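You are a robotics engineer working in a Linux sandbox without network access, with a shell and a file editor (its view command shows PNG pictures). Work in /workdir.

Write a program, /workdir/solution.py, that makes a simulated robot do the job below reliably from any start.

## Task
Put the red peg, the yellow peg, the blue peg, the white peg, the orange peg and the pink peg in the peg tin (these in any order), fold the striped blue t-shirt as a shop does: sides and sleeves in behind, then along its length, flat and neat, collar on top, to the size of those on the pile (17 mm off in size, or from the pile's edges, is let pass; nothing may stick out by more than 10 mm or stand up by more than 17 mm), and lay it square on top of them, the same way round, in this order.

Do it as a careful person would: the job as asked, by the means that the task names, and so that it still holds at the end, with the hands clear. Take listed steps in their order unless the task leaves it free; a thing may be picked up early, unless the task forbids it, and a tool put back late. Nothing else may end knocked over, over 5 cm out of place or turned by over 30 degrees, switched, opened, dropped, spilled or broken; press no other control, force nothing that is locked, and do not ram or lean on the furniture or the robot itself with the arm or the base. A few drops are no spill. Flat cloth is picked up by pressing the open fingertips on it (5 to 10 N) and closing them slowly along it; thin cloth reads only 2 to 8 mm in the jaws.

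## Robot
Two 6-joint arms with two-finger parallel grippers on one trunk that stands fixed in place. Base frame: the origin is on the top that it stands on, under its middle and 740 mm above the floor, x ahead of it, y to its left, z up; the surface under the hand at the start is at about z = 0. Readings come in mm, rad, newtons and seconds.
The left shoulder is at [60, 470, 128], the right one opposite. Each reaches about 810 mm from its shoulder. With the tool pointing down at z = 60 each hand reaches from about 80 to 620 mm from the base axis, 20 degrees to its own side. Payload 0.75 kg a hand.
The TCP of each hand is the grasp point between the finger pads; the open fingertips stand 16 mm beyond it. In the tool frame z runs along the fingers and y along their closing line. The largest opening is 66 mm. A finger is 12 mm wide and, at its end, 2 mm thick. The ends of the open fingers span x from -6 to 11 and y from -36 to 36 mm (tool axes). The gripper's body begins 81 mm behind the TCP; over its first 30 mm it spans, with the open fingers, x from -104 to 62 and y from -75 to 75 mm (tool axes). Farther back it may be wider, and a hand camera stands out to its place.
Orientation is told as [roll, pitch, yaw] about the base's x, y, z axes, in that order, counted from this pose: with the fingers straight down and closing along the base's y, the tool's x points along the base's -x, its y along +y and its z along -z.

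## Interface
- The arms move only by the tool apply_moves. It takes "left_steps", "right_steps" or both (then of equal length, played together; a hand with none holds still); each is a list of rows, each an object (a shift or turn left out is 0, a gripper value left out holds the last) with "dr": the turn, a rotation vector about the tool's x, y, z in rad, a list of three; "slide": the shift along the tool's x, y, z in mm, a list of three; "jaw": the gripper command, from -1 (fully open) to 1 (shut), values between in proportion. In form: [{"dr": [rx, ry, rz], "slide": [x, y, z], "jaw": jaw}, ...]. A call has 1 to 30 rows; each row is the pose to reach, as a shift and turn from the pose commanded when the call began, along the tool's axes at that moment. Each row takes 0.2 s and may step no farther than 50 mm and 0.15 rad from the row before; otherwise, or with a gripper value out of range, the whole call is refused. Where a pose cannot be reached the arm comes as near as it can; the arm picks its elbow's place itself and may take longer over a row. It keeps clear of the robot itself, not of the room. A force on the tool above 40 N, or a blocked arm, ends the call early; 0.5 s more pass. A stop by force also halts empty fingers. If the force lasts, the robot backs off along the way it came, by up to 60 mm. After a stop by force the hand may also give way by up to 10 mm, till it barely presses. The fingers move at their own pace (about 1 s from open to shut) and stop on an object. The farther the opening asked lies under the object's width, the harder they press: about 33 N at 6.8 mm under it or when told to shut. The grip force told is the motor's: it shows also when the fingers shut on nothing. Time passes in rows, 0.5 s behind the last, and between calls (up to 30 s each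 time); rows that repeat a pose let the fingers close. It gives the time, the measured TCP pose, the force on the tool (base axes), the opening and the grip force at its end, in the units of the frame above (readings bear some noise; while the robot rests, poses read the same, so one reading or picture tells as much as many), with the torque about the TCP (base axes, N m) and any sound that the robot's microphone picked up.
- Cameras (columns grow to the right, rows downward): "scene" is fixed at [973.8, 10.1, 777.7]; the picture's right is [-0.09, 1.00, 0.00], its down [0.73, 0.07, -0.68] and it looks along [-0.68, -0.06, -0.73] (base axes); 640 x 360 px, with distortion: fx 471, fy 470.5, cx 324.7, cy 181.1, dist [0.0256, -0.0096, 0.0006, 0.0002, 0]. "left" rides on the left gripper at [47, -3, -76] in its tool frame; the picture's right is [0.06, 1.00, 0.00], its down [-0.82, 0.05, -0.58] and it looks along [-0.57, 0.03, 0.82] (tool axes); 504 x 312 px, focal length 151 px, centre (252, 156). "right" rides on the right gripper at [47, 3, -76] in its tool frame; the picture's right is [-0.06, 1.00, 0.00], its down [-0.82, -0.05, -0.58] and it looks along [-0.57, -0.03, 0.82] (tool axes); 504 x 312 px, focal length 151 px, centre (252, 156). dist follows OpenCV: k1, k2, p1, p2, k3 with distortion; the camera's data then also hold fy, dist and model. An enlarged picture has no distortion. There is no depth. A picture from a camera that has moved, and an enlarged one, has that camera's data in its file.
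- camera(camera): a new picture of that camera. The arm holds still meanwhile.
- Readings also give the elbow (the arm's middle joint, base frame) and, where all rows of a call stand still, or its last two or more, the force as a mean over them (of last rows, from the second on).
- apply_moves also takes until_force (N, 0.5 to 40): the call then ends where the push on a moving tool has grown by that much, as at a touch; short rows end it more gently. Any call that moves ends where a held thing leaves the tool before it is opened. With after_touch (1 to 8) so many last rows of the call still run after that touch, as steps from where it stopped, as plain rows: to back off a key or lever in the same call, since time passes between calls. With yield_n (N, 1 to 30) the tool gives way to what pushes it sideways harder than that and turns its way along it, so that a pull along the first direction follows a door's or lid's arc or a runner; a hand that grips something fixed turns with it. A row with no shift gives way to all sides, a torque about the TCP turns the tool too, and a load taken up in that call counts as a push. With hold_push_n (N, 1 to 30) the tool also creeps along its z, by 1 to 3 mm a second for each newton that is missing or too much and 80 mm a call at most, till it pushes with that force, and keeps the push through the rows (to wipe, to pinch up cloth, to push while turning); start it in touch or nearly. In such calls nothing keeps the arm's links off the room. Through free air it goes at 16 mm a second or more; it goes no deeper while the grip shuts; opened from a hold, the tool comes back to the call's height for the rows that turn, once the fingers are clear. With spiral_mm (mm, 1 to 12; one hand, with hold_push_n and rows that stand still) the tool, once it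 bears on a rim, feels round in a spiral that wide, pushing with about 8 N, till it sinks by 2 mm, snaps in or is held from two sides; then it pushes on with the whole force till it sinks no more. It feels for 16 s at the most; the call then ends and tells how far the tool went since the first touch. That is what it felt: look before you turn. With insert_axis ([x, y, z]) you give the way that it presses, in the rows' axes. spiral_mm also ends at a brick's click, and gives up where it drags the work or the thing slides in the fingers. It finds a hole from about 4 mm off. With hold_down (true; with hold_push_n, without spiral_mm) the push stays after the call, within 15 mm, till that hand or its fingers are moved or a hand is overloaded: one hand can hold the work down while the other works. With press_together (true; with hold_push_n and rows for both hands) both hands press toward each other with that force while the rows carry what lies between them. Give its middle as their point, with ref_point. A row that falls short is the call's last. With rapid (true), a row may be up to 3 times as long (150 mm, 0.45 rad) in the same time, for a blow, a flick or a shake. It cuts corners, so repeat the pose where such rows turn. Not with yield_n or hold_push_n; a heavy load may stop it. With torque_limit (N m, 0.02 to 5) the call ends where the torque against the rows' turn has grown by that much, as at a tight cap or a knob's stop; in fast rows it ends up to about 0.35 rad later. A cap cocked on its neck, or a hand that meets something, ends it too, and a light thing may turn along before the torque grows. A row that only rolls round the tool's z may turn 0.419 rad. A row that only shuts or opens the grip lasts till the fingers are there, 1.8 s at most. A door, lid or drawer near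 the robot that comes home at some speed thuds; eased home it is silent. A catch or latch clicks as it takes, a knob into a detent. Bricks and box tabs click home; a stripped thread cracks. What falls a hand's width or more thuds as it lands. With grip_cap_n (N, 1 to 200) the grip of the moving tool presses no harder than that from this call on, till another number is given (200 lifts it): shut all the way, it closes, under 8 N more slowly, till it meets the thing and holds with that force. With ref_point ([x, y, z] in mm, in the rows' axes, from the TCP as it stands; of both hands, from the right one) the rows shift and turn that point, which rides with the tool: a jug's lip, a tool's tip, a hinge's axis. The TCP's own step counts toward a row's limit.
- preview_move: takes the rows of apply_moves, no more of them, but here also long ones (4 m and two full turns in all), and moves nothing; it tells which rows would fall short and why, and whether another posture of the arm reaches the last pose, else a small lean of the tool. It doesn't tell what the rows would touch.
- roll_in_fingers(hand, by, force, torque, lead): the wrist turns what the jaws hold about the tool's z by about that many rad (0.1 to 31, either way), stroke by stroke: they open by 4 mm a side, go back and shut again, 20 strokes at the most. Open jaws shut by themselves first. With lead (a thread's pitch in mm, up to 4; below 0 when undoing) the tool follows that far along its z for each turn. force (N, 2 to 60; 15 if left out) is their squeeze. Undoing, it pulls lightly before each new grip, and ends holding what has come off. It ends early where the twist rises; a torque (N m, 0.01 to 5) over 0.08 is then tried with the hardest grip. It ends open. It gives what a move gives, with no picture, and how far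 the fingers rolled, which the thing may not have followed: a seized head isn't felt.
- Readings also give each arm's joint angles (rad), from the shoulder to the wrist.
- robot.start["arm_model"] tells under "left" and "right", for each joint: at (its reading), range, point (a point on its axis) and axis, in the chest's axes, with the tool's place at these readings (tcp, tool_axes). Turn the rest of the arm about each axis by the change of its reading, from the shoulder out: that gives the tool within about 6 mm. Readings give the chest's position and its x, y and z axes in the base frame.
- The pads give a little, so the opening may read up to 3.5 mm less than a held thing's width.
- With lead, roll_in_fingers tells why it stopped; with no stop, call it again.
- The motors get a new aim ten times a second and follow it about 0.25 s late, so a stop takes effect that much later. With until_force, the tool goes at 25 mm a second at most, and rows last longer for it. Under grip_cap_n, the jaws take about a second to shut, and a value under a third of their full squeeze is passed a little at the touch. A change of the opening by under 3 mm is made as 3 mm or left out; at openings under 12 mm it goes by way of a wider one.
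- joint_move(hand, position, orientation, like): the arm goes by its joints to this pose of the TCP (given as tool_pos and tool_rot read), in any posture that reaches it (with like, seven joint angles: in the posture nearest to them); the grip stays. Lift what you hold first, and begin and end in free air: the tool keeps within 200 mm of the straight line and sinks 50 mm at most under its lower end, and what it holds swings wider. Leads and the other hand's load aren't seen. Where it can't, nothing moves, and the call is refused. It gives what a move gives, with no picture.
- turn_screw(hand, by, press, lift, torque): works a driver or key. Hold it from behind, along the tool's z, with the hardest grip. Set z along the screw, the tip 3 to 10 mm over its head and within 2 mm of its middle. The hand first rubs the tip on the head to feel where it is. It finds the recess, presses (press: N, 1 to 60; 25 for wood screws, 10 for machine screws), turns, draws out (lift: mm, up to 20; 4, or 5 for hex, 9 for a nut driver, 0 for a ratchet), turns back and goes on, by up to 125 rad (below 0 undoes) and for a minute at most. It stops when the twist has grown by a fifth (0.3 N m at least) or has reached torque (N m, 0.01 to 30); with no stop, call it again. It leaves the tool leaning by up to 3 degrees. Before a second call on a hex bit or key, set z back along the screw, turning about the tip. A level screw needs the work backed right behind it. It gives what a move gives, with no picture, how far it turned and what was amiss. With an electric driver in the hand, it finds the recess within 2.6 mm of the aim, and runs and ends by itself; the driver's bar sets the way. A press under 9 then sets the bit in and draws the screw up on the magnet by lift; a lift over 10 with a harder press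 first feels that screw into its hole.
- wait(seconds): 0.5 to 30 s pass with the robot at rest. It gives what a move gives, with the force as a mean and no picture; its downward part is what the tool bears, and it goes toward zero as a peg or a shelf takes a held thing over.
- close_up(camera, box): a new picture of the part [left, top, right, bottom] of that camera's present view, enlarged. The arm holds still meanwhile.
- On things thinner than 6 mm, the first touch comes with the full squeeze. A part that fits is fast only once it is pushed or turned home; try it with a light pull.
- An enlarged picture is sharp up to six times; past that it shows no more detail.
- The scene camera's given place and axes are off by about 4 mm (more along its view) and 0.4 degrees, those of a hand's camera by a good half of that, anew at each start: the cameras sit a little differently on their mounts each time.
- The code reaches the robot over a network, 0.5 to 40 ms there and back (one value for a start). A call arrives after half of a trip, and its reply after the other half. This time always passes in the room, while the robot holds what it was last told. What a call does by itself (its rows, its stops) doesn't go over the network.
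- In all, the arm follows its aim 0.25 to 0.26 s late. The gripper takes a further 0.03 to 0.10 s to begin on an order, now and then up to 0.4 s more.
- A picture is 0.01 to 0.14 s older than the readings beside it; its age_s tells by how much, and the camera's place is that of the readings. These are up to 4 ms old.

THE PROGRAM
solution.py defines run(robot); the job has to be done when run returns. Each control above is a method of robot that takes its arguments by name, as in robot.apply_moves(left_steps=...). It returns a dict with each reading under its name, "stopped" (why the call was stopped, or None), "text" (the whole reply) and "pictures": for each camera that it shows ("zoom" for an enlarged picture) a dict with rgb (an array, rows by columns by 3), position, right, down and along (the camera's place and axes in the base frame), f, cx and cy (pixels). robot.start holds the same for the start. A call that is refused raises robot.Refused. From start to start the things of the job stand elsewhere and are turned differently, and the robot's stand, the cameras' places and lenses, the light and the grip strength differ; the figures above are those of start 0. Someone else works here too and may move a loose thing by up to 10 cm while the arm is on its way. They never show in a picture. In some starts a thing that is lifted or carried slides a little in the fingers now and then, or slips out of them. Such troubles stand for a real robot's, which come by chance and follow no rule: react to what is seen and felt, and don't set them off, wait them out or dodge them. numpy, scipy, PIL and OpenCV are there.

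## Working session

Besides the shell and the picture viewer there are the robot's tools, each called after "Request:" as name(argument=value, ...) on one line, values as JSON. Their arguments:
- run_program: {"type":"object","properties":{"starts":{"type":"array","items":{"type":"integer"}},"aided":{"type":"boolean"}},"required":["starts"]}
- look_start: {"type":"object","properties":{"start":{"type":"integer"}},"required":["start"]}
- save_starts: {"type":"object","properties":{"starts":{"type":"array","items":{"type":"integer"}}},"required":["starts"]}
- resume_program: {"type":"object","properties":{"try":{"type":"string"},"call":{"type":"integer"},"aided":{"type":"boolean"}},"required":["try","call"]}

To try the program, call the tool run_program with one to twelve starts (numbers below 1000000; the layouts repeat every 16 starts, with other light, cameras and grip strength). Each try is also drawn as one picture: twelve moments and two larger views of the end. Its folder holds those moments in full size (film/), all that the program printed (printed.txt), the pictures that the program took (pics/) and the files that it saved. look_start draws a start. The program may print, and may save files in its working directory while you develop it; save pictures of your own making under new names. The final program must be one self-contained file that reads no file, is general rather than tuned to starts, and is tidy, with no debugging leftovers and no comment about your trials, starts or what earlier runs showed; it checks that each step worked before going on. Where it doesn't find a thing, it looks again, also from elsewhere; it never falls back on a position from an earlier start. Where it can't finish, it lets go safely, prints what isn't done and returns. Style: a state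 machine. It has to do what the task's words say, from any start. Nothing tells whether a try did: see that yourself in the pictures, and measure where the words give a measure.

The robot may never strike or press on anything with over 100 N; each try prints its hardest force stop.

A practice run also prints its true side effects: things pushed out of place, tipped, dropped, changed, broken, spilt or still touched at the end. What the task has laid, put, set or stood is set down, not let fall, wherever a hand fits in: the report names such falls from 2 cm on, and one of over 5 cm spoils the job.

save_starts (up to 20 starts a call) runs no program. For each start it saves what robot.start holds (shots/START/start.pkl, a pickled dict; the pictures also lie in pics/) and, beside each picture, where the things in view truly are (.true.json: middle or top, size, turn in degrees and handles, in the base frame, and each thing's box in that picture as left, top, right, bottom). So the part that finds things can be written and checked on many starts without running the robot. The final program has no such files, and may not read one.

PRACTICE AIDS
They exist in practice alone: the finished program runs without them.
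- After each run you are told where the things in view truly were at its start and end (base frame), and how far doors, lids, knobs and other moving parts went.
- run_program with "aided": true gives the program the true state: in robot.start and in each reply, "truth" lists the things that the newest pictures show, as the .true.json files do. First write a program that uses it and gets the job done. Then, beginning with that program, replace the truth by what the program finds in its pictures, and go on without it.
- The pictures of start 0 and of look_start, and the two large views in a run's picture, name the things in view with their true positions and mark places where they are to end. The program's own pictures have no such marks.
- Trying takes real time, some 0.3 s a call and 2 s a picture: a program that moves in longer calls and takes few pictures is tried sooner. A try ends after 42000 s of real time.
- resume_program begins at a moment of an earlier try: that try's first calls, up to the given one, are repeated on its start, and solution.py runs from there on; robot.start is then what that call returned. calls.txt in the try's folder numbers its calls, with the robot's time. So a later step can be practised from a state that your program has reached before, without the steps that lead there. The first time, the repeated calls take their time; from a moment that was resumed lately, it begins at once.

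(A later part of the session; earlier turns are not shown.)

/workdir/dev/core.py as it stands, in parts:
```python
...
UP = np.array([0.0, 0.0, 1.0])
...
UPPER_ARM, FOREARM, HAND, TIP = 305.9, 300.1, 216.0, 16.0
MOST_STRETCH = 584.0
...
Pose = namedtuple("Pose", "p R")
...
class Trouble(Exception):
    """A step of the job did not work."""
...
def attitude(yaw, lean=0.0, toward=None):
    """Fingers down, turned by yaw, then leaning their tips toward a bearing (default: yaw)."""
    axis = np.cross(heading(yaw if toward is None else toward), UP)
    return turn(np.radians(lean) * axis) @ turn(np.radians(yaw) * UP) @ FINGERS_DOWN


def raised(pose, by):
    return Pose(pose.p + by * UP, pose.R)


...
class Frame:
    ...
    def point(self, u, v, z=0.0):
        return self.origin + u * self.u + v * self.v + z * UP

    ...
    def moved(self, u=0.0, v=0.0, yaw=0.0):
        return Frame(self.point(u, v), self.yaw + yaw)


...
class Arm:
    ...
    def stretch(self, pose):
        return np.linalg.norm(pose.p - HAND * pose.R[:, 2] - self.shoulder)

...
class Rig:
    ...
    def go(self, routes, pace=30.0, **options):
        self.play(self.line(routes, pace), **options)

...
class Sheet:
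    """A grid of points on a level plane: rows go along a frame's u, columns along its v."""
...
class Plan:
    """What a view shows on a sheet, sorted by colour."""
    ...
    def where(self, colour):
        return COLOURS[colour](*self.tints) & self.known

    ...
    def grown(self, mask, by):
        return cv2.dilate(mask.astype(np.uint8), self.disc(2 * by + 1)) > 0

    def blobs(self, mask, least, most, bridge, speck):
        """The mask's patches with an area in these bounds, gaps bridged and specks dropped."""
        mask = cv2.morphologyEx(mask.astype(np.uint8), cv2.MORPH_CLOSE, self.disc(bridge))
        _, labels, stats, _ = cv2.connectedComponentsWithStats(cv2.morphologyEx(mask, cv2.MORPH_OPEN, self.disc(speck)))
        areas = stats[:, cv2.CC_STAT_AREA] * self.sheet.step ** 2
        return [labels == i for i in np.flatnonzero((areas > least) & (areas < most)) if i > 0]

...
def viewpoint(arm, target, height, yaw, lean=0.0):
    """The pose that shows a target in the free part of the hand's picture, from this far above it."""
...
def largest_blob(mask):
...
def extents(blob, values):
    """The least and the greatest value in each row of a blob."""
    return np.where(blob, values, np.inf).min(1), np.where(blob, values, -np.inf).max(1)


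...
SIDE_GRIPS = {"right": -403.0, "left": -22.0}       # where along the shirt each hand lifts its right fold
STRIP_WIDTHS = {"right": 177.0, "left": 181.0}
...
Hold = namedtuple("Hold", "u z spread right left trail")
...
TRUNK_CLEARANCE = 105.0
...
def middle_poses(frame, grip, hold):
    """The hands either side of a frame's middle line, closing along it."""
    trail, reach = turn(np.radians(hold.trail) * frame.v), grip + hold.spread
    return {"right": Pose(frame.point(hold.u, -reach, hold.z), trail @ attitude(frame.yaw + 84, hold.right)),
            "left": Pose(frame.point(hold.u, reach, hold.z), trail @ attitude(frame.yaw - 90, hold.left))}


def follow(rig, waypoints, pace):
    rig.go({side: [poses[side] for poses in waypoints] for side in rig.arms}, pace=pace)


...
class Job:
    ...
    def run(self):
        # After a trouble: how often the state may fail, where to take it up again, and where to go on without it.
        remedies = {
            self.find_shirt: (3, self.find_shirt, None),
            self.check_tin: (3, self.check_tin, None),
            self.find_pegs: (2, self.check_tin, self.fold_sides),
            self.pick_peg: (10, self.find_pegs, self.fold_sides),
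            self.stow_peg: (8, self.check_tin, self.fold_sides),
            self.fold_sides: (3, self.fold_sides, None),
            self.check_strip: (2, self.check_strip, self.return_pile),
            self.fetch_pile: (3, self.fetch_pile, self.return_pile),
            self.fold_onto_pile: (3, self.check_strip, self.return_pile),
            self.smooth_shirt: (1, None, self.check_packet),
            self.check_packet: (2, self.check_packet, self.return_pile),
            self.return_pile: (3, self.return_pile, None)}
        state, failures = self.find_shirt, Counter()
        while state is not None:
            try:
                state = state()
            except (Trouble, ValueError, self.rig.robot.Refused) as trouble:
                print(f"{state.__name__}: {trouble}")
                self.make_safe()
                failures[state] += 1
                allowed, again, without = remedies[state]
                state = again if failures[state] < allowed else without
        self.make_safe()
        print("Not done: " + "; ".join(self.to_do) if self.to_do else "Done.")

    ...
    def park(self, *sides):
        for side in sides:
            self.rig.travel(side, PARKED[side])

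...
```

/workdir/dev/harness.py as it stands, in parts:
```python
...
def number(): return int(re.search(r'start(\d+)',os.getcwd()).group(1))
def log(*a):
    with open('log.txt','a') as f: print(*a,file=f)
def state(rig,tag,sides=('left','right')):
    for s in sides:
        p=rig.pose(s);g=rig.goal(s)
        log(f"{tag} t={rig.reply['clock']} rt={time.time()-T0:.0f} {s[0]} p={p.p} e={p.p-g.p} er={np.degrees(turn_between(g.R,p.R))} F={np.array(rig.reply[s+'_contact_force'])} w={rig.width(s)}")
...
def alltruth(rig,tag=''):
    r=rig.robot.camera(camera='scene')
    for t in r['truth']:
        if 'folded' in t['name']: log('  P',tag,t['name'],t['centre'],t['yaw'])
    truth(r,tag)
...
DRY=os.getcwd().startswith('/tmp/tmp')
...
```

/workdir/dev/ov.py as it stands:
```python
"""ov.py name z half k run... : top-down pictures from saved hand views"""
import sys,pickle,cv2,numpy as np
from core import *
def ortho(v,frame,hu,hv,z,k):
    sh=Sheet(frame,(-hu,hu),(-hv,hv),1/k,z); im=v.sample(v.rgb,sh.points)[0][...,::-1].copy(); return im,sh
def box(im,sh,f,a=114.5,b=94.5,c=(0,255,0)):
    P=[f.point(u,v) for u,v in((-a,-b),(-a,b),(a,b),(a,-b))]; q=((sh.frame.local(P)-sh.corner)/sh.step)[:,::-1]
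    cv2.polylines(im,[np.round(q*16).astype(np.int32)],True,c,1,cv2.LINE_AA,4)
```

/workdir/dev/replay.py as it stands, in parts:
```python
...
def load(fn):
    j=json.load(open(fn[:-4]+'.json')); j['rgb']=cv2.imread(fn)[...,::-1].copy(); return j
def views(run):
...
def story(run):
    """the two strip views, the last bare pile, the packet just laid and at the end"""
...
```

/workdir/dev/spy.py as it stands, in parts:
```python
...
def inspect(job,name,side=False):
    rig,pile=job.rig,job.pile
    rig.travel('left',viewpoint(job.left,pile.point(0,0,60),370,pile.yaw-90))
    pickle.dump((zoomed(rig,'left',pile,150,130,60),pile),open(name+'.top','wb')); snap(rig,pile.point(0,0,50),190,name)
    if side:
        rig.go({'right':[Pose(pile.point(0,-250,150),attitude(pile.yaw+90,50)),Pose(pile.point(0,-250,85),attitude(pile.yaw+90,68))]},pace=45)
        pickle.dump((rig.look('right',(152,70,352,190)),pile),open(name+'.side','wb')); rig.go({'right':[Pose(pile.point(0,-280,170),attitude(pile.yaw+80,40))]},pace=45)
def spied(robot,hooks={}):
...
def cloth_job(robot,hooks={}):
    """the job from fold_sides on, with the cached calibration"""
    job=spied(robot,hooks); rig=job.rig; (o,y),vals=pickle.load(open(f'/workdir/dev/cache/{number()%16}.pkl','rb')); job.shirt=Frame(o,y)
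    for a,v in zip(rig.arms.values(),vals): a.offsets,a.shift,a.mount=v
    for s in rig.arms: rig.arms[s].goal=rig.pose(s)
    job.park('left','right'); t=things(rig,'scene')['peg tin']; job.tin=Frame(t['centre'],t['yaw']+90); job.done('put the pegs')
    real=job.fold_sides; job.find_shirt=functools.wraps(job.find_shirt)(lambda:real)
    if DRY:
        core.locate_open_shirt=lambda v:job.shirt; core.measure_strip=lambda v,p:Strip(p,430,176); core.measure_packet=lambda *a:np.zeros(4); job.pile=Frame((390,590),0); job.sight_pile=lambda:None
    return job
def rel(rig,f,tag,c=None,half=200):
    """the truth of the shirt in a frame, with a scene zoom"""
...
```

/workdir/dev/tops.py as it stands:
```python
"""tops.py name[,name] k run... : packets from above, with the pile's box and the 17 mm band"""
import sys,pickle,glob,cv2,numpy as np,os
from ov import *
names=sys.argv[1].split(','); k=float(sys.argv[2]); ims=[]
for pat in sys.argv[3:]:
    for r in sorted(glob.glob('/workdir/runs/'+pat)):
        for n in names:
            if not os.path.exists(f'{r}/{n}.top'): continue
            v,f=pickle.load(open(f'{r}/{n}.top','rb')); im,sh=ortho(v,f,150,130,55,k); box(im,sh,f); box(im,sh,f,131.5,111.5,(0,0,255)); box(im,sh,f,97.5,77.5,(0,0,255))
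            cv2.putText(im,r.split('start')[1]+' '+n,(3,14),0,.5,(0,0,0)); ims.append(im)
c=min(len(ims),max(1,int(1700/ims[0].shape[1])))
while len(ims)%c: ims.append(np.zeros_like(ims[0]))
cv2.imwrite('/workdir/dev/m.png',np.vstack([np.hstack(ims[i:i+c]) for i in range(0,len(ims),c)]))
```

```bash
cd /workdir/dev; cat > prof.py <<'E'
"""prof.py name run... : the packet's edges at the shoulders, the middle and the fold end"""
import sys,glob,pickle,os,numpy as np
from core import *
def profile(view,pile):
    plan=Plan(view,Sheet(pile,(-170,170),(-150,150),1.0,56.0)); blue=plan.where("cloth")&~plan.where("cream")
    stripe=plan.grown(blue,9)&plan.where("cream")&(plan.sheet.u>-15)
    blob=largest_blob(sum(plan.blobs(blue|stripe,2000,np.inf,25.0,7.0),np.zeros(blue.shape))); r,l=extents(blob,plan.sheet.v); u=plan.sheet.u[:,0]
    out=[]
    for a,b in ((-100,-40),(-35,15),(45,90)):
        m=(u>a)&(u<b); out.append((r[m].min(),l[m].max()))
    return np.array(out)
if __name__=='__main__':
    from replay import story
    rows=[]
    for pat in sys.argv[2:]:
        for r in sorted(glob.glob('/workdir/runs/'+pat)):
            if os.path.exists(f'{r}/{sys.argv[1]}.top'): v,f=pickle.load(open(f'{r}/{sys.argv[1]}.top','rb'))
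            else: _,_,f,L=story(r); v=L[0][0]
            p=profile(v,f); rows.append(np.r_[p.ravel(),p[:,1]-p[:,0]]); print(r.split('/')[-1].ljust(14),rows[-1].astype(int))
    print('mean',np.mean(rows,0).round(1),'\nsd  ',np.std(rows,0).round(1))
E
python3 prof.py p3 '027*' 026_start3 026_start7 026_start5 026_start12
cat > /workdir/solution.py <<'E'
import sys; sys.path.insert(0,'/workdir/dev')
from spy import *
STARTS=[1008,1018,1010,1012,1016,1019,1022,1009,3,12,1023,1017]
@guarded
def run(robot):
    k=STARTS.index(number()); least,tension=[(0,2),(42,2),(42,5),(0,5)][k%4]; log('variant',least,tension)
    core.STRIP_WIDTHS.update(right=171.0,left=179.0)
    def pinch_pose(arm,point,yaw):
        want=least if arm.side=='left' else 0
        options=sorted(((spin/12)**2+((lean-want)/35)**2,spin,lean) for spin in np.arange(-45.,46.,3.) for lean in np.arange(-50.,51.,2.))
        for _,spin,lean in options:
            pose=Pose(point,attitude(yaw+spin,lean))
            if arm.stretch(pose)<=MOST_STRETCH and (pose.p-HAND*pose.R[:,2])[0]>TRUNK_CLEARANCE: log('   pinch',arm.side,spin,lean); return pose
        raise Trouble('reach')
    core.pinch_pose=pinch_pose
    def lay_strip(rig,poses,place):
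        attitudes,T={"right":attitude(place.yaw),"left":attitude(place.yaw,44)},{"right":-tension,"left":tension}
        def route(side,way):
            width=STRIP_WIDTHS[side]; short,fold=180.0-width,17.0-width/2
            points={"up":[(-95-short,280),(-115-short,362-short/2)]+[(-115-short,362-short/2)]*2,
                    "over":[(v-short,z-short/2) for v,z in ((-105,338),(-60,320),(-20,285))]+[(fold+width+9,width+4)],
                    "back":[(fold+72,75),(fold+18,22),(fold,12)]}[way]
            return [Pose(place.point(SIDE_GRIPS[side]+T[side],v,z),attitudes[side]) for v,z in points]
        rig.go({side:[raised(pose,10),Pose(pose.p+T[side]*place.u+10*place.v+107*UP,pose.R)] for side,pose in poses.items()})
        for way,pace in (("up",30),("over",22),("back",22)):
            rig.go({side:route(side,way) for side in poses},pace=pace); state(rig,'    '+way)
            if way!='back': rel(rig,place,way,place.point(-200,-90 if way=='up' else 30,200 if way=='up' else 90),260)
    core.lay_strip=lay_strip
    def crease(job):
        if os.path.exists('creased'): return
        open('creased','w'); rig,strip=job.rig,job.strip; rel(rig,strip.frame,'s0',strip.frame.point(-220,0,20),260)
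        holds=[Hold(u,7,0,19,21,0) for u in (-168,-268,-218)]
        spots=[middle_poses(strip.frame,strip.width/2-10,hold) for hold in holds]
        pat(rig,spots,36.0); follow(rig,[{side:raised(pose,150) for side,pose in spots[-1].items()}],45)
        job.strip=strip._replace(width=strip.width+6)
        pickle.dump((views(rig,{side:viewpoint(rig.arms[side],strip.frame.point(-220,30*sign,9),290,-90*sign,18) for side,sign in (("left",1),("right",-1))}),strip),open('s1.strip','wb'))
    lay=core.lay_on_pile; core.lay_on_pile=lambda rig,strip,grip,pile:lay(rig,strip,grip,pile.moved(v=2.5))
    def see(job):
        if not os.path.exists('p3.top'): job.park('right'); inspect(job,'p3'); rel(job.rig,job.pile,'p3')
    hooks={'fetch_pile':crease,'check_packet':see}
    job=cloth_job(robot,hooks) if DRY else spied(robot,hooks)
    job.run(); alltruth(job.rig,'end')
E
sed -i "s/'fold_onto_pile','check_packet','return_pile'):\n        def/XX/" spy.py; python3 dry.py 1018 1017 2>&1 | tail; cat $(ls -dt /tmp/tmp*_start1018 | head -1)/log.txt | grep -E "pinch|Trace|Error|PRINT|variant"
```

```text
027_start1008  [-100  109 -100  105  -95   96  209  205  191]
027_start1009  [-103   91 -101   91  -97   89  194  192  186]
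027_start1010  [-103   89  -98   91  -89   93  192  189  182]
027_start1012  [-100   92  -95   91  -89   89  192  186  178]
027_start1014  [-90  95 -91  92 -92  88 185 183 180]
027_start1016  [-103   92 -107   92 -102   88  195  199  190]
027_start1017  [-101   99  -99   96  -97   85  200  195  182]
027_start1018  [-100  109 -101  107  -98  106  209  208  204]
027_start1019  [-108   94 -104   95  -94   90  202  199  184]
027_start1021  [-103   89  -99   88  -94   84  192  187  178]
027_start1022  [-96  94 -96  93 -91  93 190 189 184]
027_start1023  [-103   92 -102   91 -102   90  195  193  192]
026_start3     [-86  97 -85  97 -85  93 183 182 178]
026_start7     [-101   89  -98   88  -90   85  190  186  175]
026_start5     [-95  96 -93  93 -94  86 191 186 180]
026_start12    [-92  99 -92  97 -89  91 191 189 180]
mean [-99.   95.4 -97.6  94.2 -93.6  90.4 194.4 191.8 184. ] 
sd   [5.6 6.  5.3 5.2 4.6 5.2 7.1 7.4 7.1]
Done.
1018 ok 69 calls 129 s 14 pics /tmp/tmpe8huw6ff_start1018
Done.
1017 ok 69 calls 129 s 14 pics /tmp/tmpr_223a_r_start1017
variant 42 2
   pinch right 15.0 16.0
   pinch left 0.0 42.0
PRINT Done.
```

Request:
run_program(starts=[1008,1018,1010,1012,1016,1019,1022,1009,3,12,1023,1017], aided=true)

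```text
start 1008: the program ran to its end; ended at 300 s after 204 calls; force stops 0; side effects: none; picture: runs/029_start1008/film.png
truly, at the start (base frame, mm): peg middle [577.0, -238.0, 8.0], turned -145.0 degrees; tin top [216.0, -165.0, 4.0], turned 92.0 degrees; peg middle [515.0, -13.0, 8.0], turned -68.0 degrees; peg middle [398.0, -289.0, 8.0], turned 73.0 degrees; peg middle [399.0, -114.0, 8.0], turned 79.0 degrees; peg middle [506.0, -268.0, 8.0], turned -100.0 degrees; peg middle [341.0, -158.0, 8.0], turned 75.0 degrees; striped blue t-shirt middle [334.0, 200.0, 2.0], its own corners (two of the hem, then the upper outer ends) [[565.0, 33.0, 2.0], [566.0, 366.0, 2.0], [219.0, 452.0, 3.0], [219.0, -52.0, 3.0]], the middle of its top edge [131.0, 200.0, 2.0], 100% lying open; peg tin middle [216.0, -165.0, 25.0], turned 92.0 degrees
truly, at the end (base frame, mm): peg middle [209.0, -184.0, 29.0], turned -178.0 degrees; tin top [210.0, -166.0, 4.0], turned 92.0 degrees; peg middle [207.0, -144.0, 29.0], turned -177.0 degrees; peg middle [166.0, -170.0, 12.0], turned 93.0 degrees; peg middle [225.0, -164.0, 12.0], turned 93.0 degrees; peg middle [194.0, -169.0, 12.0], turned -90.0 degrees; peg middle [254.0, -163.0, 12.0], turned 94.0 degrees; striped blue t-shirt middle [414.0, 598.0, 55.0], its own corners (two of the hem, then the upper outer ends) [[326.0, 594.0, 47.0], [327.0, 634.0, 44.0], [350.0, 584.0, 50.0], [380.0, 634.0, 64.0]], the middle of its top edge [297.0, 620.0, 43.0], 28% lying open; folded cream t-shirt middle [401.0, 579.0, 31.0], turned 80.0 degrees; folded red t-shirt middle [397.0, 587.0, 10.0], turned 80.0 degrees; peg tin middle [210.0, -166.0, 25.0], turned 92.0 degrees
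check_packet: the shirt reaches [2.0, -0.0, -12.0, 20.0] mm beyond the pile's edges
check_packet: the shirt reaches [2.0, -0.0, -12.0, 18.0] mm beyond the pile's edges
Not done: lay the folded shirt square on the pile

start 1018: the program ran to its end; ended at 334 s after 221 calls; force stops 0; side effects: none; picture: runs/029_start1018/film.png
truly, at the start (base frame, mm): peg middle [565.0, -211.0, 8.0], turned 87.0 degrees; tin top [200.0, -184.0, 4.0], turned 89.0 degrees; peg middle [546.0, -28.0, 8.0], turned 98.0 degrees; peg middle [505.0, -253.0, 8.0], turned 81.0 degrees; peg middle [525.0, -141.0, 8.0], turned 88.0 degrees; peg middle [338.0, -148.0, 8.0], turned -105.0 degrees; peg middle [446.0, -47.0, 8.0], turned 68.0 degrees; striped blue t-shirt middle [334.0, 200.0, 2.0], its own corners (two of the hem, then the upper outer ends) [[565.0, 33.0, 2.0], [566.0, 366.0, 2.0], [219.0, 452.0, 3.0], [219.0, -52.0, 3.0]], the middle of its top edge [131.0, 200.0, 2.0], 100% lying open; peg tin middle [200.0, -184.0, 25.0], turned 89.0 degrees
truly, at the end (base frame, mm): peg middle [186.0, -185.0, 12.0], turned 88.0 degrees; tin top [200.0, -184.0, 4.0], turned 89.0 degrees; peg middle [200.0, -163.0, 29.0], turned 0.0 degrees; peg middle [243.0, -181.0, 12.0], turned 90.0 degrees; peg middle [214.0, -183.0, 12.0], turned 90.0 degrees; peg middle [158.0, -183.0, 12.0], turned -90.0 degrees; peg middle [199.0, -205.0, 29.0], turned -2.0 degrees; striped blue t-shirt middle [419.0, 573.0, 51.0], its own corners (two of the hem, then the upper outer ends) [[326.0, 524.0, 48.0], [324.0, 640.0, 51.0], [345.0, 614.0, 55.0], [363.0, 608.0, 53.0]], the middle of its top edge [306.0, 518.0, 44.0], 32% lying open; folded cream t-shirt middle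 [408.0, 574.0, 31.0], turned 96.0 degrees; folded red t-shirt middle [404.0, 565.0, 10.0], turned 95.0 degrees; peg tin middle [200.0, -184.0, 25.0], turned 89.0 degrees
fold_sides: a move was stopped: stopped in row 5 (right hand): the held thing left the tool; the commanded pose is now the measured one
check_packet: the shirt reaches [8.0, 4.0, 18.0, 20.0] mm beyond the pile's edges
check_packet: the shirt reaches [8.0, 4.0, 18.0, 20.0] mm beyond the pile's edges
Not done: lay the folded shirt square on the pile

start 1010: the program ran to its end; ended at 315 s after 207 calls; force stops 0; side effects: none; picture: runs/029_start1010/film.png
truly, at the start (base frame, mm): peg middle [560.0, -265.0, 8.0], turned 81.0 degrees; tin top [279.0, -174.0, 4.0], turned 126.0 degrees; peg middle [465.0, -18.0, 8.0], turned -86.0 degrees; peg middle [567.0, -147.0, 8.0], turned 63.0 degrees; peg middle [502.0, -179.0, 8.0], turned 75.0 degrees; peg middle [431.0, -256.0, 8.0], turned -88.0 degrees; peg middle [439.0, -115.0, 8.0], turned 91.0 degrees; striped blue t-shirt middle [334.0, 200.0, 2.0], its own corners (two of the hem, then the upper outer ends) [[565.0, 33.0, 2.0], [566.0, 366.0, 2.0], [219.0, 452.0, 3.0], [219.0, -52.0, 3.0]], the middle of its top edge [131.0, 200.0, 2.0], 100% lying open; peg tin middle [279.0, -174.0, 25.0], turned 126.0 degrees
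truly, at the end (base frame, mm): peg middle [289.0, -168.0, 12.0], turned 126.0 degrees; tin top [278.0, -175.0, 4.0], turned 126.0 degrees; peg middle [265.0, -159.0, 29.0], turned -143.0 degrees; peg middle [288.0, -191.0, 29.0], turned 37.0 degrees; peg middle [265.0, -186.0, 12.0], turned 126.0 degrees; peg middle [243.0, -202.0, 12.0], turned -55.0 degrees; peg middle [312.0, -150.0, 12.0], turned 127.0 degrees; striped blue t-shirt middle [408.0, 604.0, 54.0], its own corners (two of the hem, then the upper outer ends) [[338.0, 557.0, 48.0], [302.0, 611.0, 46.0], [351.0, 591.0, 46.0], [335.0, 647.0, 57.0]], the middle of its top edge [299.0, 563.0, 43.0], 27% lying open; folded cream t-shirt middle [402.0, 595.0, 31.0], turned 109.0 degrees; folded red t-shirt middle [399.0, 591.0, 10.0], turned 109.0 degrees; peg tin middle [278.0, -175.0, 25.0], turned 126.0 degrees
Done.

start 1012: the program ran to its end; ended at 305 s after 201 calls; force stops 0; side effects: none; picture: runs/029_start1012/film.png
truly, at the start (base frame, mm): peg middle [558.0, -262.0, 8.0], turned 71.0 degrees; tin top [201.0, -198.0, 4.0], turned 83.0 degrees; peg middle [564.0, -126.0, 8.0], turned -116.0 degrees; peg middle [385.0, -116.0, 8.0], turned 99.0 degrees; peg middle [525.0, -28.0, 8.0], turned 93.0 degrees; peg middle [412.0, -292.0, 8.0], turned -109.0 degrees; peg middle [460.0, -41.0, 8.0], turned 93.0 degrees; striped blue t-shirt middle [334.0, 200.0, 2.0], its own corners (two of the hem, then the upper outer ends) [[565.0, 33.0, 2.0], [566.0, 366.0, 2.0], [219.0, 452.0, 3.0], [219.0, -52.0, 3.0]], the middle of its top edge [131.0, 200.0, 2.0], 100% lying open; peg tin middle [201.0, -198.0, 25.0], turned 83.0 degrees
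truly, at the end (base frame, mm): peg middle [189.0, -195.0, 12.0], turned 84.0 degrees; tin top [201.0, -198.0, 4.0], turned 83.0 degrees; peg middle [199.0, -217.0, 29.0], turned 173.0 degrees; peg middle [247.0, -202.0, 12.0], turned 85.0 degrees; peg middle [205.0, -179.0, 29.0], turned -6.0 degrees; peg middle [160.0, -193.0, 12.0], turned -95.0 degrees; peg middle [219.0, -201.0, 12.0], turned 81.0 degrees; striped blue t-shirt middle [379.0, 625.0, 53.0], its own corners (two of the hem, then the upper outer ends) [[302.0, 556.0, 45.0], [276.0, 630.0, 46.0], [329.0, 605.0, 48.0], [315.0, 681.0, 58.0]], the middle of its top edge [263.0, 609.0, 43.0], 28% lying open; folded cream t-shirt middle [364.0, 622.0, 31.0], turned 100.0 degrees; folded red t-shirt middle [361.0, 609.0, 10.0], turned 100.0 degrees; peg tin middle [201.0, -198.0, 25.0], turned 83.0 degrees
Done.

start 1016: the program ran to its end; ended at 307 s after 201 calls; force stops 0; side effects: none; picture: runs/029_start1016/film.png
truly, at the start (base frame, mm): peg middle [578.0, -233.0, 8.0], turned -96.0 degrees; tin top [223.0, -184.0, 4.0], turned 65.0 degrees; peg middle [573.0, -118.0, 8.0], turned 10.0 degrees; peg middle [514.0, -232.0, 8.0], turned 73.0 degrees; peg middle [383.0, -81.0, 8.0], turned 101.0 degrees; peg middle [366.0, -192.0, 8.0], turned -80.0 degrees; peg middle [479.0, -96.0, 8.0], turned 62.0 degrees; striped blue t-shirt middle [334.0, 200.0, 2.0], its own corners (two of the hem, then the upper outer ends) [[565.0, 33.0, 2.0], [566.0, 366.0, 2.0], [219.0, 452.0, 3.0], [219.0, -52.0, 3.0]], the middle of its top edge [131.0, 200.0, 2.0], 100% lying open; peg tin middle [223.0, -184.0, 25.0], turned 65.0 degrees
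truly, at the end (base frame, mm): peg middle [212.0, -199.0, 29.0], turned 154.0 degrees; tin top [223.0, -184.0, 4.0], turned 65.0 degrees; peg middle [244.0, -171.0, 29.0], turned -26.0 degrees; peg middle [210.0, -176.0, 12.0], turned 64.0 degrees; peg middle [262.0, -200.0, 12.0], turned 64.0 degrees; peg middle [185.0, -166.0, 12.0], turned -115.0 degrees; peg middle [236.0, -188.0, 12.0], turned 65.0 degrees; striped blue t-shirt middle [380.0, 615.0, 52.0], its own corners (two of the hem, then the upper outer ends) [[315.0, 537.0, 48.0], [266.0, 635.0, 46.0], [327.0, 596.0, 47.0], [315.0, 648.0, 55.0]], the middle of its top edge [269.0, 581.0, 43.0], 30% lying open; folded cream t-shirt middle [375.0, 613.0, 31.0], turned 108.0 degrees; folded red t-shirt middle [371.0, 604.0, 10.0], turned 108.0 degrees; peg tin middle [223.0, -184.0, 25.0], turned 65.0 degrees
Done.

start 1019: the program ran to its end; ended at 309 s after 212 calls; force stops 0; side effects: none; picture: runs/029_start1019/film.png
truly, at the start (base frame, mm): peg middle [548.0, -251.0, 8.0], turned -93.0 degrees; tin top [293.0, -233.0, 4.0], turned 61.0 degrees; peg middle [555.0, -116.0, 8.0], turned -101.0 degrees; peg middle [501.0, -251.0, 8.0], turned 81.0 degrees; peg middle [507.0, -151.0, 8.0], turned 97.0 degrees; peg middle [450.0, -288.0, 8.0], turned -87.0 degrees; peg middle [392.0, -59.0, 8.0], turned 69.0 degrees; striped blue t-shirt middle [334.0, 200.0, 2.0], its own corners (two of the hem, then the upper outer ends) [[565.0, 33.0, 2.0], [566.0, 366.0, 2.0], [219.0, 452.0, 3.0], [219.0, -52.0, 3.0]], the middle of its top edge [131.0, 200.0, 2.0], 100% lying open; peg tin middle [293.0, -233.0, 25.0], turned 61.0 degrees
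truly, at the end (base frame, mm): peg middle [293.0, -237.0, 12.0], turned -114.0 degrees; tin top [279.0, -231.0, 4.0], turned 63.0 degrees; peg middle [300.0, -219.0, 29.0], turned 153.0 degrees; peg middle [317.0, -250.0, 12.0], turned 63.0 degrees; peg middle [270.0, -247.0, 29.0], turned -27.0 degrees; peg middle [246.0, -208.0, 12.0], turned -124.0 degrees; peg middle [266.0, -225.0, 12.0], turned 61.0 degrees; striped blue t-shirt middle [322.0, 615.0, 53.0], its own corners (two of the hem, then the upper outer ends) [[230.0, 579.0, 47.0], [234.0, 646.0, 47.0], [256.0, 615.0, 48.0], [274.0, 681.0, 60.0]], the middle of its top edge [207.0, 626.0, 42.0], 27% lying open; folded cream t-shirt middle [319.0, 609.0, 31.0], turned 83.0 degrees; folded red t-shirt middle [306.0, 611.0, 10.0], turned 81.0 degrees; peg tin middle [279.0, -231.0, 25.0], turned 63.0 degrees
pick_peg: the blue peg was not caught
Done.

start 1022: the program ran to its end; ended at 309 s after 205 calls; force stops 0; side effects: none; picture: runs/029_start1022/film.png
truly, at the start (base frame, mm): peg middle [586.0, -254.0, 8.0], turned 96.0 degrees; tin top [265.0, -208.0, 4.0], turned 89.0 degrees; peg middle [555.0, -114.0, 8.0], turned -105.0 degrees; peg middle [406.0, -143.0, 8.0], turned 89.0 degrees; peg middle [504.0, -50.0, 8.0], turned 85.0 degrees; peg middle [469.0, -236.0, 8.0], turned -108.0 degrees; peg middle [446.0, -15.0, 8.0], turned 87.0 degrees; striped blue t-shirt middle [334.0, 200.0, 2.0], its own corners (two of the hem, then the upper outer ends) [[565.0, 33.0, 2.0], [566.0, 366.0, 2.0], [219.0, 452.0, 3.0], [219.0, -52.0, 3.0]], the middle of its top edge [131.0, 200.0, 2.0], 100% lying open; peg tin middle [265.0, -208.0, 25.0], turned 89.0 degrees
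truly, at the end (base frame, mm): peg middle [249.0, -206.0, 12.0], turned 92.0 degrees; tin top [265.0, -208.0, 4.0], turned 89.0 degrees; peg middle [264.0, -188.0, 29.0], turned 179.0 degrees; peg middle [309.0, -206.0, 12.0], turned 90.0 degrees; peg middle [266.0, -227.0, 29.0], turned 2.0 degrees; peg middle [222.0, -207.0, 12.0], turned -91.0 degrees; peg middle [282.0, -208.0, 12.0], turned 87.0 degrees; striped blue t-shirt middle [461.0, 596.0, 54.0], its own corners (two of the hem, then the upper outer ends) [[377.0, 590.0, 49.0], [367.0, 612.0, 48.0], [417.0, 570.0, 51.0], [390.0, 650.0, 63.0]], the middle of its top edge [347.0, 606.0, 43.0], 27% lying open; folded cream t-shirt middle [458.0, 596.0, 31.0], turned 88.0 degrees; folded red t-shirt middle [452.0, 590.0, 10.0], turned 89.0 degrees; peg tin middle [265.0, -208.0, 25.0], turned 89.0 degrees
Done.

start 1009: the program ran to its end; ended at 317 s after 212 calls; force stops 0; side effects: none; picture: runs/029_start1009/film.png
truly, at the start (base frame, mm): peg middle [572.0, -274.0, 8.0], turned -136.0 degrees; tin top [210.0, -227.0, 4.0], turned 117.0 degrees; peg middle [491.0, -62.0, 8.0], turned -113.0 degrees; peg middle [496.0, -305.0, 8.0], turned 96.0 degrees; peg middle [402.0, -191.0, 8.0], turned 99.0 degrees; peg middle [364.0, -312.0, 8.0], turned -119.0 degrees; peg middle [467.0, -206.0, 8.0], turned 84.0 degrees; striped blue t-shirt middle [313.0, 146.0, 2.0], its own corners (two of the hem, then the upper outer ends) [[542.0, -24.0, 2.0], [547.0, 309.0, 2.0], [202.0, 400.0, 3.0], [195.0, -105.0, 3.0]], the middle of its top edge [110.0, 149.0, 2.0], 100% lying open; peg tin middle [210.0, -227.0, 25.0], turned 117.0 degrees
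truly, at the end (base frame, mm): peg middle [218.0, -246.0, 29.0], turned -154.0 degrees; tin top [210.0, -227.0, 4.0], turned 117.0 degrees; peg middle [212.0, -205.0, 29.0], turned -153.0 degrees; peg middle [194.0, -237.0, 12.0], turned 119.0 degrees; peg middle [246.0, -208.0, 12.0], turned 114.0 degrees; peg middle [172.0, -248.0, 12.0], turned -64.0 degrees; peg middle [221.0, -222.0, 12.0], turned 116.0 degrees; striped blue t-shirt middle [327.0, 591.0, 53.0], its own corners (two of the hem, then the upper outer ends) [[261.0, 500.0, 51.0], [220.0, 564.0, 47.0], [279.0, 558.0, 47.0], [260.0, 631.0, 61.0]], the middle of its top edge [228.0, 540.0, 45.0], 29% lying open; folded cream t-shirt middle [320.0, 588.0, 31.0], turned 119.0 degrees; folded red t-shirt middle [318.0, 585.0, 10.0], turned 119.0 degrees; peg tin middle [210.0, -227.0, 25.0], turned 117.0 degrees
pick_peg: the blue peg was not caught
Done.

start 3: the program ran to its end; ended at 325 s after 212 calls; force stops 0; side effects: none; picture: runs/029_start3/film.png
truly, at the start (base frame, mm): peg middle [566.0, -247.0, 8.0], turned -76.0 degrees; tin top [292.0, -224.0, 4.0], turned 122.0 degrees; peg middle [570.0, -87.0, 8.0], turned -101.0 degrees; peg middle [511.0, -267.0, 8.0], turned 86.0 degrees; peg middle [516.0, -79.0, 8.0], turned 103.0 degrees; peg middle [426.0, -243.0, 8.0], turned -91.0 degrees; peg middle [427.0, -23.0, 8.0], turned 80.0 degrees; striped blue t-shirt middle [334.0, 200.0, 2.0], its own corners (two of the hem, then the upper outer ends) [[565.0, 33.0, 2.0], [566.0, 366.0, 2.0], [219.0, 452.0, 3.0], [219.0, -52.0, 3.0]], the middle of its top edge [131.0, 200.0, 2.0], 100% lying open; peg tin middle [292.0, -224.0, 25.0], turned 122.0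 degrees
truly, at the end (base frame, mm): peg middle [269.0, -225.0, 12.0], turned -54.0 degrees; tin top [283.0, -215.0, 4.0], turned 127.0 degrees; peg middle [268.0, -201.0, 29.0], turned -141.0 degrees; peg middle [317.0, -188.0, 12.0], turned 128.0 degrees; peg middle [292.0, -231.0, 29.0], turned 37.0 degrees; peg middle [246.0, -242.0, 12.0], turned -51.0 degrees; peg middle [293.0, -205.0, 12.0], turned 130.0 degrees; striped blue t-shirt middle [394.0, 646.0, 53.0], its own corners (two of the hem, then the upper outer ends) [[340.0, 552.0, 48.0], [298.0, 615.0, 49.0], [364.0, 604.0, 47.0], [322.0, 661.0, 56.0]], the middle of its top edge [290.0, 607.0, 46.0], 28% lying open; folded cream t-shirt middle [388.0, 631.0, 31.0], turned 120.0 degrees; folded red t-shirt middle [384.0, 632.0, 10.0], turned 119.0 degrees; peg tin middle [283.0, -215.0, 25.0], turned 127.0 degrees
Done.

start 12: the program ran to its end; ended at 317 s after 215 calls; force stops 0; side effects: none; picture: runs/029_start12/film.png
truly, at the start (base frame, mm): peg middle [578.0, -381.0, 8.0], turned 97.0 degrees; tin top [244.0, -294.0, 4.0], turned 93.0 degrees; peg middle [569.0, -241.0, 8.0], turned -92.0 degrees; peg middle [377.0, -272.0, 8.0], turned 120.0 degrees; peg middle [512.0, -274.0, 8.0], turned 120.0 degrees; peg middle [462.0, -386.0, 8.0], turned -113.0 degrees; peg middle [406.0, -155.0, 8.0], turned 101.0 degrees; striped blue t-shirt middle [334.0, 100.0, 2.0], its own corners (two of the hem, then the upper outer ends) [[565.0, -67.0, 2.0], [566.0, 266.0, 2.0], [219.0, 352.0, 3.0], [219.0, -152.0, 3.0]], the middle of its top edge [131.0, 100.0, 2.0], 100% lying open; folded cream t-shirt middle [354.0, 540.0, 31.0], turned 106.0 degrees; peg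 tin middle [244.0, -294.0, 25.0], turned 93.0 degrees; folded red t-shirt middle [345.0, 529.0, 10.0], turned 104.0 degrees
truly, at the end (base frame, mm): peg middle [244.0, -315.0, 29.0], turned 2.0 degrees; tin top [244.0, -294.0, 4.0], turned 93.0 degrees; peg middle [240.0, -275.0, 29.0], turned -177.0 degrees; peg middle [199.0, -298.0, 12.0], turned 93.0 degrees; peg middle [256.0, -295.0, 12.0], turned -88.0 degrees; peg middle [284.0, -295.0, 12.0], turned -89.0 degrees; peg middle [226.0, -295.0, 12.0], turned 92.0 degrees; striped blue t-shirt middle [360.0, 546.0, 53.0], its own corners (two of the hem, then the upper outer ends) [[273.0, 482.0, 47.0], [257.0, 551.0, 48.0], [304.0, 534.0, 47.0], [301.0, 597.0, 56.0]], the middle of its top edge [252.0, 514.0, 43.0], 27% lying open; folded cream t-shirt middle [351.0, 543.0, 31.0], turned 103.0 degrees; peg tin middle [244.0, -294.0, 25.0], turned 93.0 degrees; folded red t-shirt middle [346.0, 536.0, 10.0], turned 102.0 degrees
pick_peg: the white peg was not caught
Done.

start 1023: the program ran to its end; ended at 321 s after 211 calls; force stops 0; side effects: none; picture: runs/029_start1023/film.png
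truly, at the start (base frame, mm): peg middle [569.0, -291.0, 8.0], turned 51.0 degrees; tin top [174.0, -209.0, 4.0], turned 83.0 degrees; peg middle [570.0, -152.0, 8.0], turned -90.0 degrees; peg middle [395.0, -225.0, 8.0], turned 74.0 degrees; peg middle [516.0, -72.0, 8.0], turned 88.0 degrees; peg middle [406.0, -329.0, 8.0], turned -52.0 degrees; peg middle [465.0, -195.0, 8.0], turned 98.0 degrees; striped blue t-shirt middle [334.0, 150.0, 2.0], its own corners (two of the hem, then the upper outer ends) [[565.0, -17.0, 2.0], [566.0, 316.0, 2.0], [219.0, 402.0, 3.0], [219.0, -102.0, 3.0]], the middle of its top edge [131.0, 150.0, 2.0], 100% lying open; peg tin middle [174.0, -209.0, 25.0], turned 83.0 degrees
truly, at the end (base frame, mm): peg middle [188.0, -212.0, 12.0], turned 80.0 degrees; tin top [174.0, -209.0, 4.0], turned 83.0 degrees; peg middle [169.0, -226.0, 29.0], turned 172.0 degrees; peg middle [216.0, -214.0, 12.0], turned 81.0 degrees; peg middle [175.0, -187.0, 29.0], turned -7.0 degrees; peg middle [130.0, -203.0, 12.0], turned 85.0 degrees; peg middle [159.0, -206.0, 12.0], turned 82.0 degrees; striped blue t-shirt middle [318.0, 590.0, 52.0], its own corners (two of the hem, then the upper outer ends) [[217.0, 590.0, 47.0], [232.0, 657.0, 47.0], [242.0, 587.0, 50.0], [295.0, 660.0, 61.0]], the middle of its top edge [207.0, 605.0, 43.0], 29% lying open; folded cream t-shirt middle [313.0, 588.0, 31.0], turned 75.0 degrees; folded red t-shirt middle [303.0, 590.0, 10.0], turned 74.0 degrees; peg tin middle [174.0, -209.0, 25.0], turned 83.0 degrees
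Done.

start 1017: the program ran to its end; ended at 332 s after 214 calls; force stops 0; side effects: none; picture: runs/029_start1017/film.png
truly, at the start (base frame, mm): peg middle [638.0, -274.0, 8.0], turned 95.0 degrees; tin top [250.0, -209.0, 4.0], turned 102.0 degrees; peg middle [586.0, -67.0, 8.0], turned -85.0 degrees; peg middle [581.0, -333.0, 8.0], turned 106.0 degrees; peg middle [572.0, -211.0, 8.0], turned 106.0 degrees; peg middle [397.0, -257.0, 8.0], turned -74.0 degrees; peg middle [428.0, -152.0, 8.0], turned 81.0 degrees; striped blue t-shirt middle [367.0, 137.0, 2.0], its own corners (two of the hem, then the upper outer ends) [[598.0, -26.0, 7.0], [598.0, 304.0, 2.0], [252.0, 389.0, 2.0], [253.0, -116.0, 3.0]], the middle of its top edge [164.0, 137.0, 2.0], 100% lying open; peg tin middle [250.0, -209.0, 25.0], turned 102.0 degrees
truly, at the end (base frame, mm): peg middle [252.0, -227.0, 29.0], turned 13.0 degrees; tin top [250.0, -209.0, 4.0], turned 102.0 degrees; peg middle [250.0, -188.0, 29.0], turned -167.0 degrees; peg middle [236.0, -213.0, 12.0], turned -78.0 degrees; peg middle [267.0, -206.0, 12.0], turned 101.0 degrees; peg middle [207.0, -218.0, 12.0], turned -76.0 degrees; peg middle [292.0, -199.0, 12.0], turned 103.0 degrees; striped blue t-shirt middle [425.0, 575.0, 53.0], its own corners (two of the hem, then the upper outer ends) [[360.0, 496.0, 44.0], [334.0, 546.0, 50.0], [367.0, 542.0, 47.0], [353.0, 598.0, 56.0]], the middle of its top edge [335.0, 504.0, 43.0], 28% lying open; folded cream t-shirt middle [418.0, 570.0, 31.0], turned 122.0 degrees; folded red t-shirt middle [415.0, 567.0, 10.0], turned 119.0 degrees; peg tin middle [250.0, -209.0, 25.0], turned 102.0 degrees
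Done.
```

```bash
cd /workdir/dev; for s in 1008 1016 3 1018 1019 12 1010 1022 1023 1012 1009 1017; do f=/workdir/runs/029_start$s/log.txt; echo "== $s $(grep variant $f) $(grep -E '^ +pinch' $f | tr '\n' ' ' | tr -s ' ') w: $(sed -n '/^fold_sides/,/^check_strip/p' $f| grep -E '^ +(shut|up|back) ' | sed 's/.* w=//' | tr '\n' ' ') $(grep measure_strip $f|head -1)"; grep -E "R (up|s0)" $f | sed 's/ cor.*//'; done; python3 prof.py p3 '029*'; python3 tops.py p3 1.08 029_start1008 029_start1016 029_start3 029_start1018 029_start1019 029_start12 029_start1010 029_start1022 029_start1023 029_start1012 029_start1009 029_start1017; sed -n '/^fold_sides/,/^check_strip/p' /workdir/runs/029_start1018/log.txt | cut -c1-170
```

```text
== 1008 variant 0 2  pinch right 18.0 16.0 pinch left 0.0 10.0  w: 8.2 3.9 2.0 3.9 2.0 3.9      measure_strip (540,37,-2) 420.0 166.0
  R up top 372.0 own [[-24, -145, 300], [-37, -126, 124], [-356, -107, 44], [-352, -153, 206]] neck [-432, -127, 299]
  R s0 top 40.0 own [[-20, -15, 2], [-39, -4, 2], [-342, -71, 1], [-347, 13, 6]] neck [-433, -22, 2]
== 1016 variant 0 2  pinch right 15.0 16.0 pinch left 0.0 8.0  w: 4.3 3.2 4.0 3.2 4.0 2.9      measure_strip (552,34,-1) 415.0 174.0
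  R up top 378.0 own [[1, -131, 322], [-1, -107, 130], [-349, -121, 42], [-344, -138, 213]] neck [-428, -125, 297]
  R s0 top 26.0 own [[-9, -45, 2], [-7, 34, 2], [-339, -87, 1], [-342, 59, 5]] neck [-432, -2, 2]
== 3 variant 0 2  pinch right 18.0 16.0 pinch left 0.0 8.0  w: 4.6 3.6 4.2 3.5 4.2 3.5      measure_strip (552,39,-0) 416.5 170.0
  R up top 379.0 own [[-1, -138, 322], [3, -118, 131], [-343, -121, 35], [-345, -139, 210]] neck [-428, -123, 288]
  R s0 top 29.0 own [[-12, -43, 2], [-4, 25, 2], [-336, -93, 1], [-345, 63, 6]] neck [-433, 3, 2]
== 1018 variant 42 2  pinch right 18.0 16.0 pinch left 0.0 42.0 pinch right 9.0 22.0 pinch left 0.0 42.0  w: 3.1 4.6 4.3 4.3 4.1 4.3 4.0 4.2      measure_strip (539,47,-0) 414.0 186.0
  R up top 381.0 own [[-11, -152, 301], [-14, -119, 143], [-364, -101, 63], [-359, -148, 195]] neck [-436, -127, 318]
  R s0 top 31.0 own [[-10, -30, 2], [-7, 54, 2], [-344, -24, 1], [-348, 52, 10]] neck [-428, -38, 2]
== 1019 variant 42 2  pinch right 15.0 16.0 pinch left 0.0 42.0  w: 3.2 4.4 2.8 4.0 2.8 4.0      measure_strip (552,33,-2) 419.0 160.0
  R up top 372.0 own [[0, -134, 315], [-6, -124, 118], [-351, -110, 37], [-346, -148, 213]] neck [-432, -121, 292]
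  R s0 top 27.0 own [[-11, -21, 2], [-12, 9, 2], [-346, -83, 1], [-352, 67, 5]] neck [-437, 0, 2]
== 12 variant 42 2  pinch right 0.0 0.0 pinch left 0.0 42.0  w: 4.5 7.5 4.0 3.2 4.0 3.2      measure_strip (550,41,-1) 423.0 171.0
  R up top 372.0 own [[3, -147, 309], [0, -126, 123], [-345, -112, 36], [-343, -145, 206]] neck [-432, -133, 286]
  R s0 top 24.0 own [[-8, -25, 2], [-6, 3, 2], [-342, -85, 1], [-343, 64, 7]] neck [-434, -7, 2]
== 1010 variant 42 5  pinch right 18.0 16.0 pinch left 0.0 42.0  w: 3.2 3.4 3.0 3.2 3.0 3.0      measure_strip (553,39,-1) 424.0 159.0
  R up top 372.0 own [[-8, -174, 311], [-3, -130, 123], [-349, -117, 35], [-353, -144, 208]] neck [-431, -122, 290]
  R s0 top 23.0 own [[-17, -11, 2], [-10, -4, 2], [-346, -89, 1], [-355, 67, 6]] neck [-436, -2, 2]
== 1022 variant 42 5  pinch right 15.0 14.0 pinch left 0.0 42.0  w: 4.5 3.8 4.2 3.8 4.2 3.5      measure_strip (551,38,-1) 423.0 164.0
  R up top 376.0 own [[-1, -143, 301], [2, -122, 126], [-342, -106, 36], [-349, -132, 207]] neck [-429, -122, 288]
  R s0 top 22.0 own [[-8, -13, 3], [-7, 1, 2], [-343, -84, 1], [-349, 68, 5]] neck [-432, 1, 2]
== 1023 variant 42 5  pinch right 0.0 0.0 pinch left 0.0 42.0  w: 3.5 3.6 3.2 3.5 3.4 3.4      measure_strip (552,40,-1) 424.5 174.0
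  R up top 377.0 own [[-1, -160, 308], [-9, -129, 124], [-355, -103, 49], [-348, -134, 207]] neck [-435, -130, 301]
  R s0 top 23.0 own [[-12, -5, 4], [-15, 8, 2], [-352, -63, 1], [-352, 74, 9]] neck [-439, -13, 2]
== 1012 variant 0 5  pinch right 18.0 14.0 pinch left 0.0 8.0  w: 3.5 3.3 3.3 3.2 3.2 3.0      measure_strip (556,40,0) 418.5 166.0
  R up top 384.0 own [[5, -140, 319], [10, -107, 135], [-334, -110, 38], [-337, -148, 212]] neck [-424, -123, 289]
  R s0 top 25.0 own [[-7, -30, 2], [0, 12, 1], [-335, -86, 1], [-341, 69, 6]] neck [-429, 2, 2]
== 1009 variant 0 5  pinch right 0.0 0.0 pinch left 0.0 18.0  w: 8.1 3.6 3.3 3.6 3.3 3.3      measure_strip (546,40,-1) 422.0 173.0
  R up top 378.0 own [[-1, -138, 313], [-7, -106, 129], [-355, -119, 45], [-346, -144, 211]] neck [-436, -129, 300]
  R s0 top 24.0 own [[-11, -18, 2], [-12, 17, 1], [-348, -73, 1], [-349, 70, 6]] neck [-440, -6, 2]
== 1017 variant 0 5  pinch right 0.0 0.0 pinch left 0.0 32.0  w: 4.3 7.6 4.0 4.0 4.0 4.0      measure_strip (550,44,0) 421.0 168.0
  R up top 375.0 own [[1, -138, 317], [-6, -115, 126], [-354, -113, 46], [-342, -133, 208]] neck [-435, -119, 300]
  R s0 top 23.0 own [[-6, -19, 4], [-8, 11, 1], [-345, -75, 1], [-339, 69, 5]] neck [-434, -3, 2]
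029_start1008  [-77 115 -80 114 -79 106 192 194 185]
029_start1009  [-99  98 -96  95 -89  87 197 191 176]
029_start1010  [-82  96 -81  94 -78  90 178 175 168]
029_start1012  [-101   90  -97   90  -81   88  191  187  169]
029_start1016  [-98  96 -98  95 -89  87 194 193 176]
029_start1017  [-92  89 -93  88 -89  87 181 181 176]
029_start1018  [-113  115 -112  114 -102  102  228  226  204]
029_start1019  [-91  94 -85  93 -78  92 185 178 170]
029_start1022  [-91  90 -86  88 -80  85 181 174 165]
029_start1023  [-95 111 -92 104 -92  90 206 196 182]
029_start12    [-94  86 -91  87 -88  87 180 178 175]
029_start3     [-86 107 -84 104 -80  98 193 188 178]
mean [-93.2  98.9 -91.2  97.2 -85.4  91.6 192.2 188.4 177. ] 
sd   [ 9.  10.   8.6  9.2  7.   6.5 13.4 13.5  9.8]
fold_sides 154.3 rt=524
   view 30 left None
    locate_open_shirt (570,203,0)
   pinch right 18.0 16.0
   pinch left 0.0 42.0
    shut t=169.5 rt=668 l p=[550.3 116.2   9.8] e=[ 2.5 -1.4  6.8] er=[ 0.3 -0.9 -0.5] F=[-2.7  2.  14.3] w=3.1
    shut t=169.5 rt=668 r p=[166.6 120.7   4.1] e=[-0.2 -0.9  1.1] er=[-0.  -0.5  0.4] F=[-1.3 -7.9 10.6] w=4.6
PRINT fold_sides: a move was stopped: stopped in row 5 (right hand): the held thing left the tool; the commanded pose is now the measured one
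fold_sides 176.2 rt=900
   view 31 left None
    locate_open_shirt (589,212,2)
   pinch right 9.0 22.0
   pinch left 0.0 42.0
    shut t=191.5 rt=1095 l p=[573.1 129.7  10.2] e=[4.1 1.4 7.2] er=[ 0.3 -1.2 -0.5] F=[ 0.6  0.  13.8] w=4.3
    shut t=191.5 rt=1095 r p=[189.6 119.8   4.6] e=[ 1.6 -1.7  1.6] er=[-0.1 -0.7  0.2] F=[ 0.9 -0.6 11.3] w=4.3
    up t=196.3 rt=1227 l p=[519.6 -79.2 364.8] e=[-3.4 -3.6  3.3] er=[-0.2 -0.5 -0.2] F=[  6.7 -14.    2.1] w=4.1
    up t=196.3 rt=1227 r p=[137.5 -79.8 357.6] e=[-0.4 -2.9  0.1] er=[ 0.1 -0.3  0.2] F=[-1.  -0.3 -5.3] w=4.3
  R up top 381.0 own [[-11, -152, 301], [-14, -119, 143], [-364, -101, 63], [-359, -148, 195]] neck [-436, -127, 318] cor [[-11, -152], [-14, -111], [-456, -129], [-456, 
    over t=201.3 rt=1351 l p=[526.3 157.9 182.3] e=[-0.7  2.  -0.7] er=[ 0.1  0.2 -0.1] F=[  8.3 -11.    0.5] w=4.0
    over t=201.3 rt=1351 r p=[145.6 153.8 178.4] e=[ 3.6 -4.8  3.4] er=[ 0.3 -0.2 -0.3] F=[ 0.  -6.7 -0.6] w=4.2
  R over top 198.0 own [[-15, 87, 119], [-13, 73, 2], [-352, -14, 2], [-355, 72, 24]] neck [-434, 110, 140] cor [[-13, 50], [-26, 130], [-452, 95], [-352, -14]]
    back t=204.7 rt=1424 l p=[525.6 -30.5  14.9] e=[1.9 1.6 2.9] er=[ 0.2 -0.4 -0.1] F=[-10.4  17.9   3.2] w=4.0
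    back t=204.7 rt=1424 r p=[142.7 -25.6  11.7] e=[ 3.9 -4.2 -0.3] er=[ 0.2 -0.1  0. ] F=[ 1.3 12.4 -0.4] w=4.2
    laid t=204.7 rt=1424 l p=[525.6 -30.5  14.9] e=[1.9 1.6 2.9] er=[ 0.2 -0.4 -0.1] F=[-10.4  17.9   3.2] w=4.0
    laid t=204.7 rt=1424 r p=[142.7 -25.6  11.7] e=[ 3.9 -4.2 -0.3] er=[ 0.2 -0.1  0. ] F=[ 1.3 12.4 -0.4] w=4.2
check_strip 206.9 rt=1463
```

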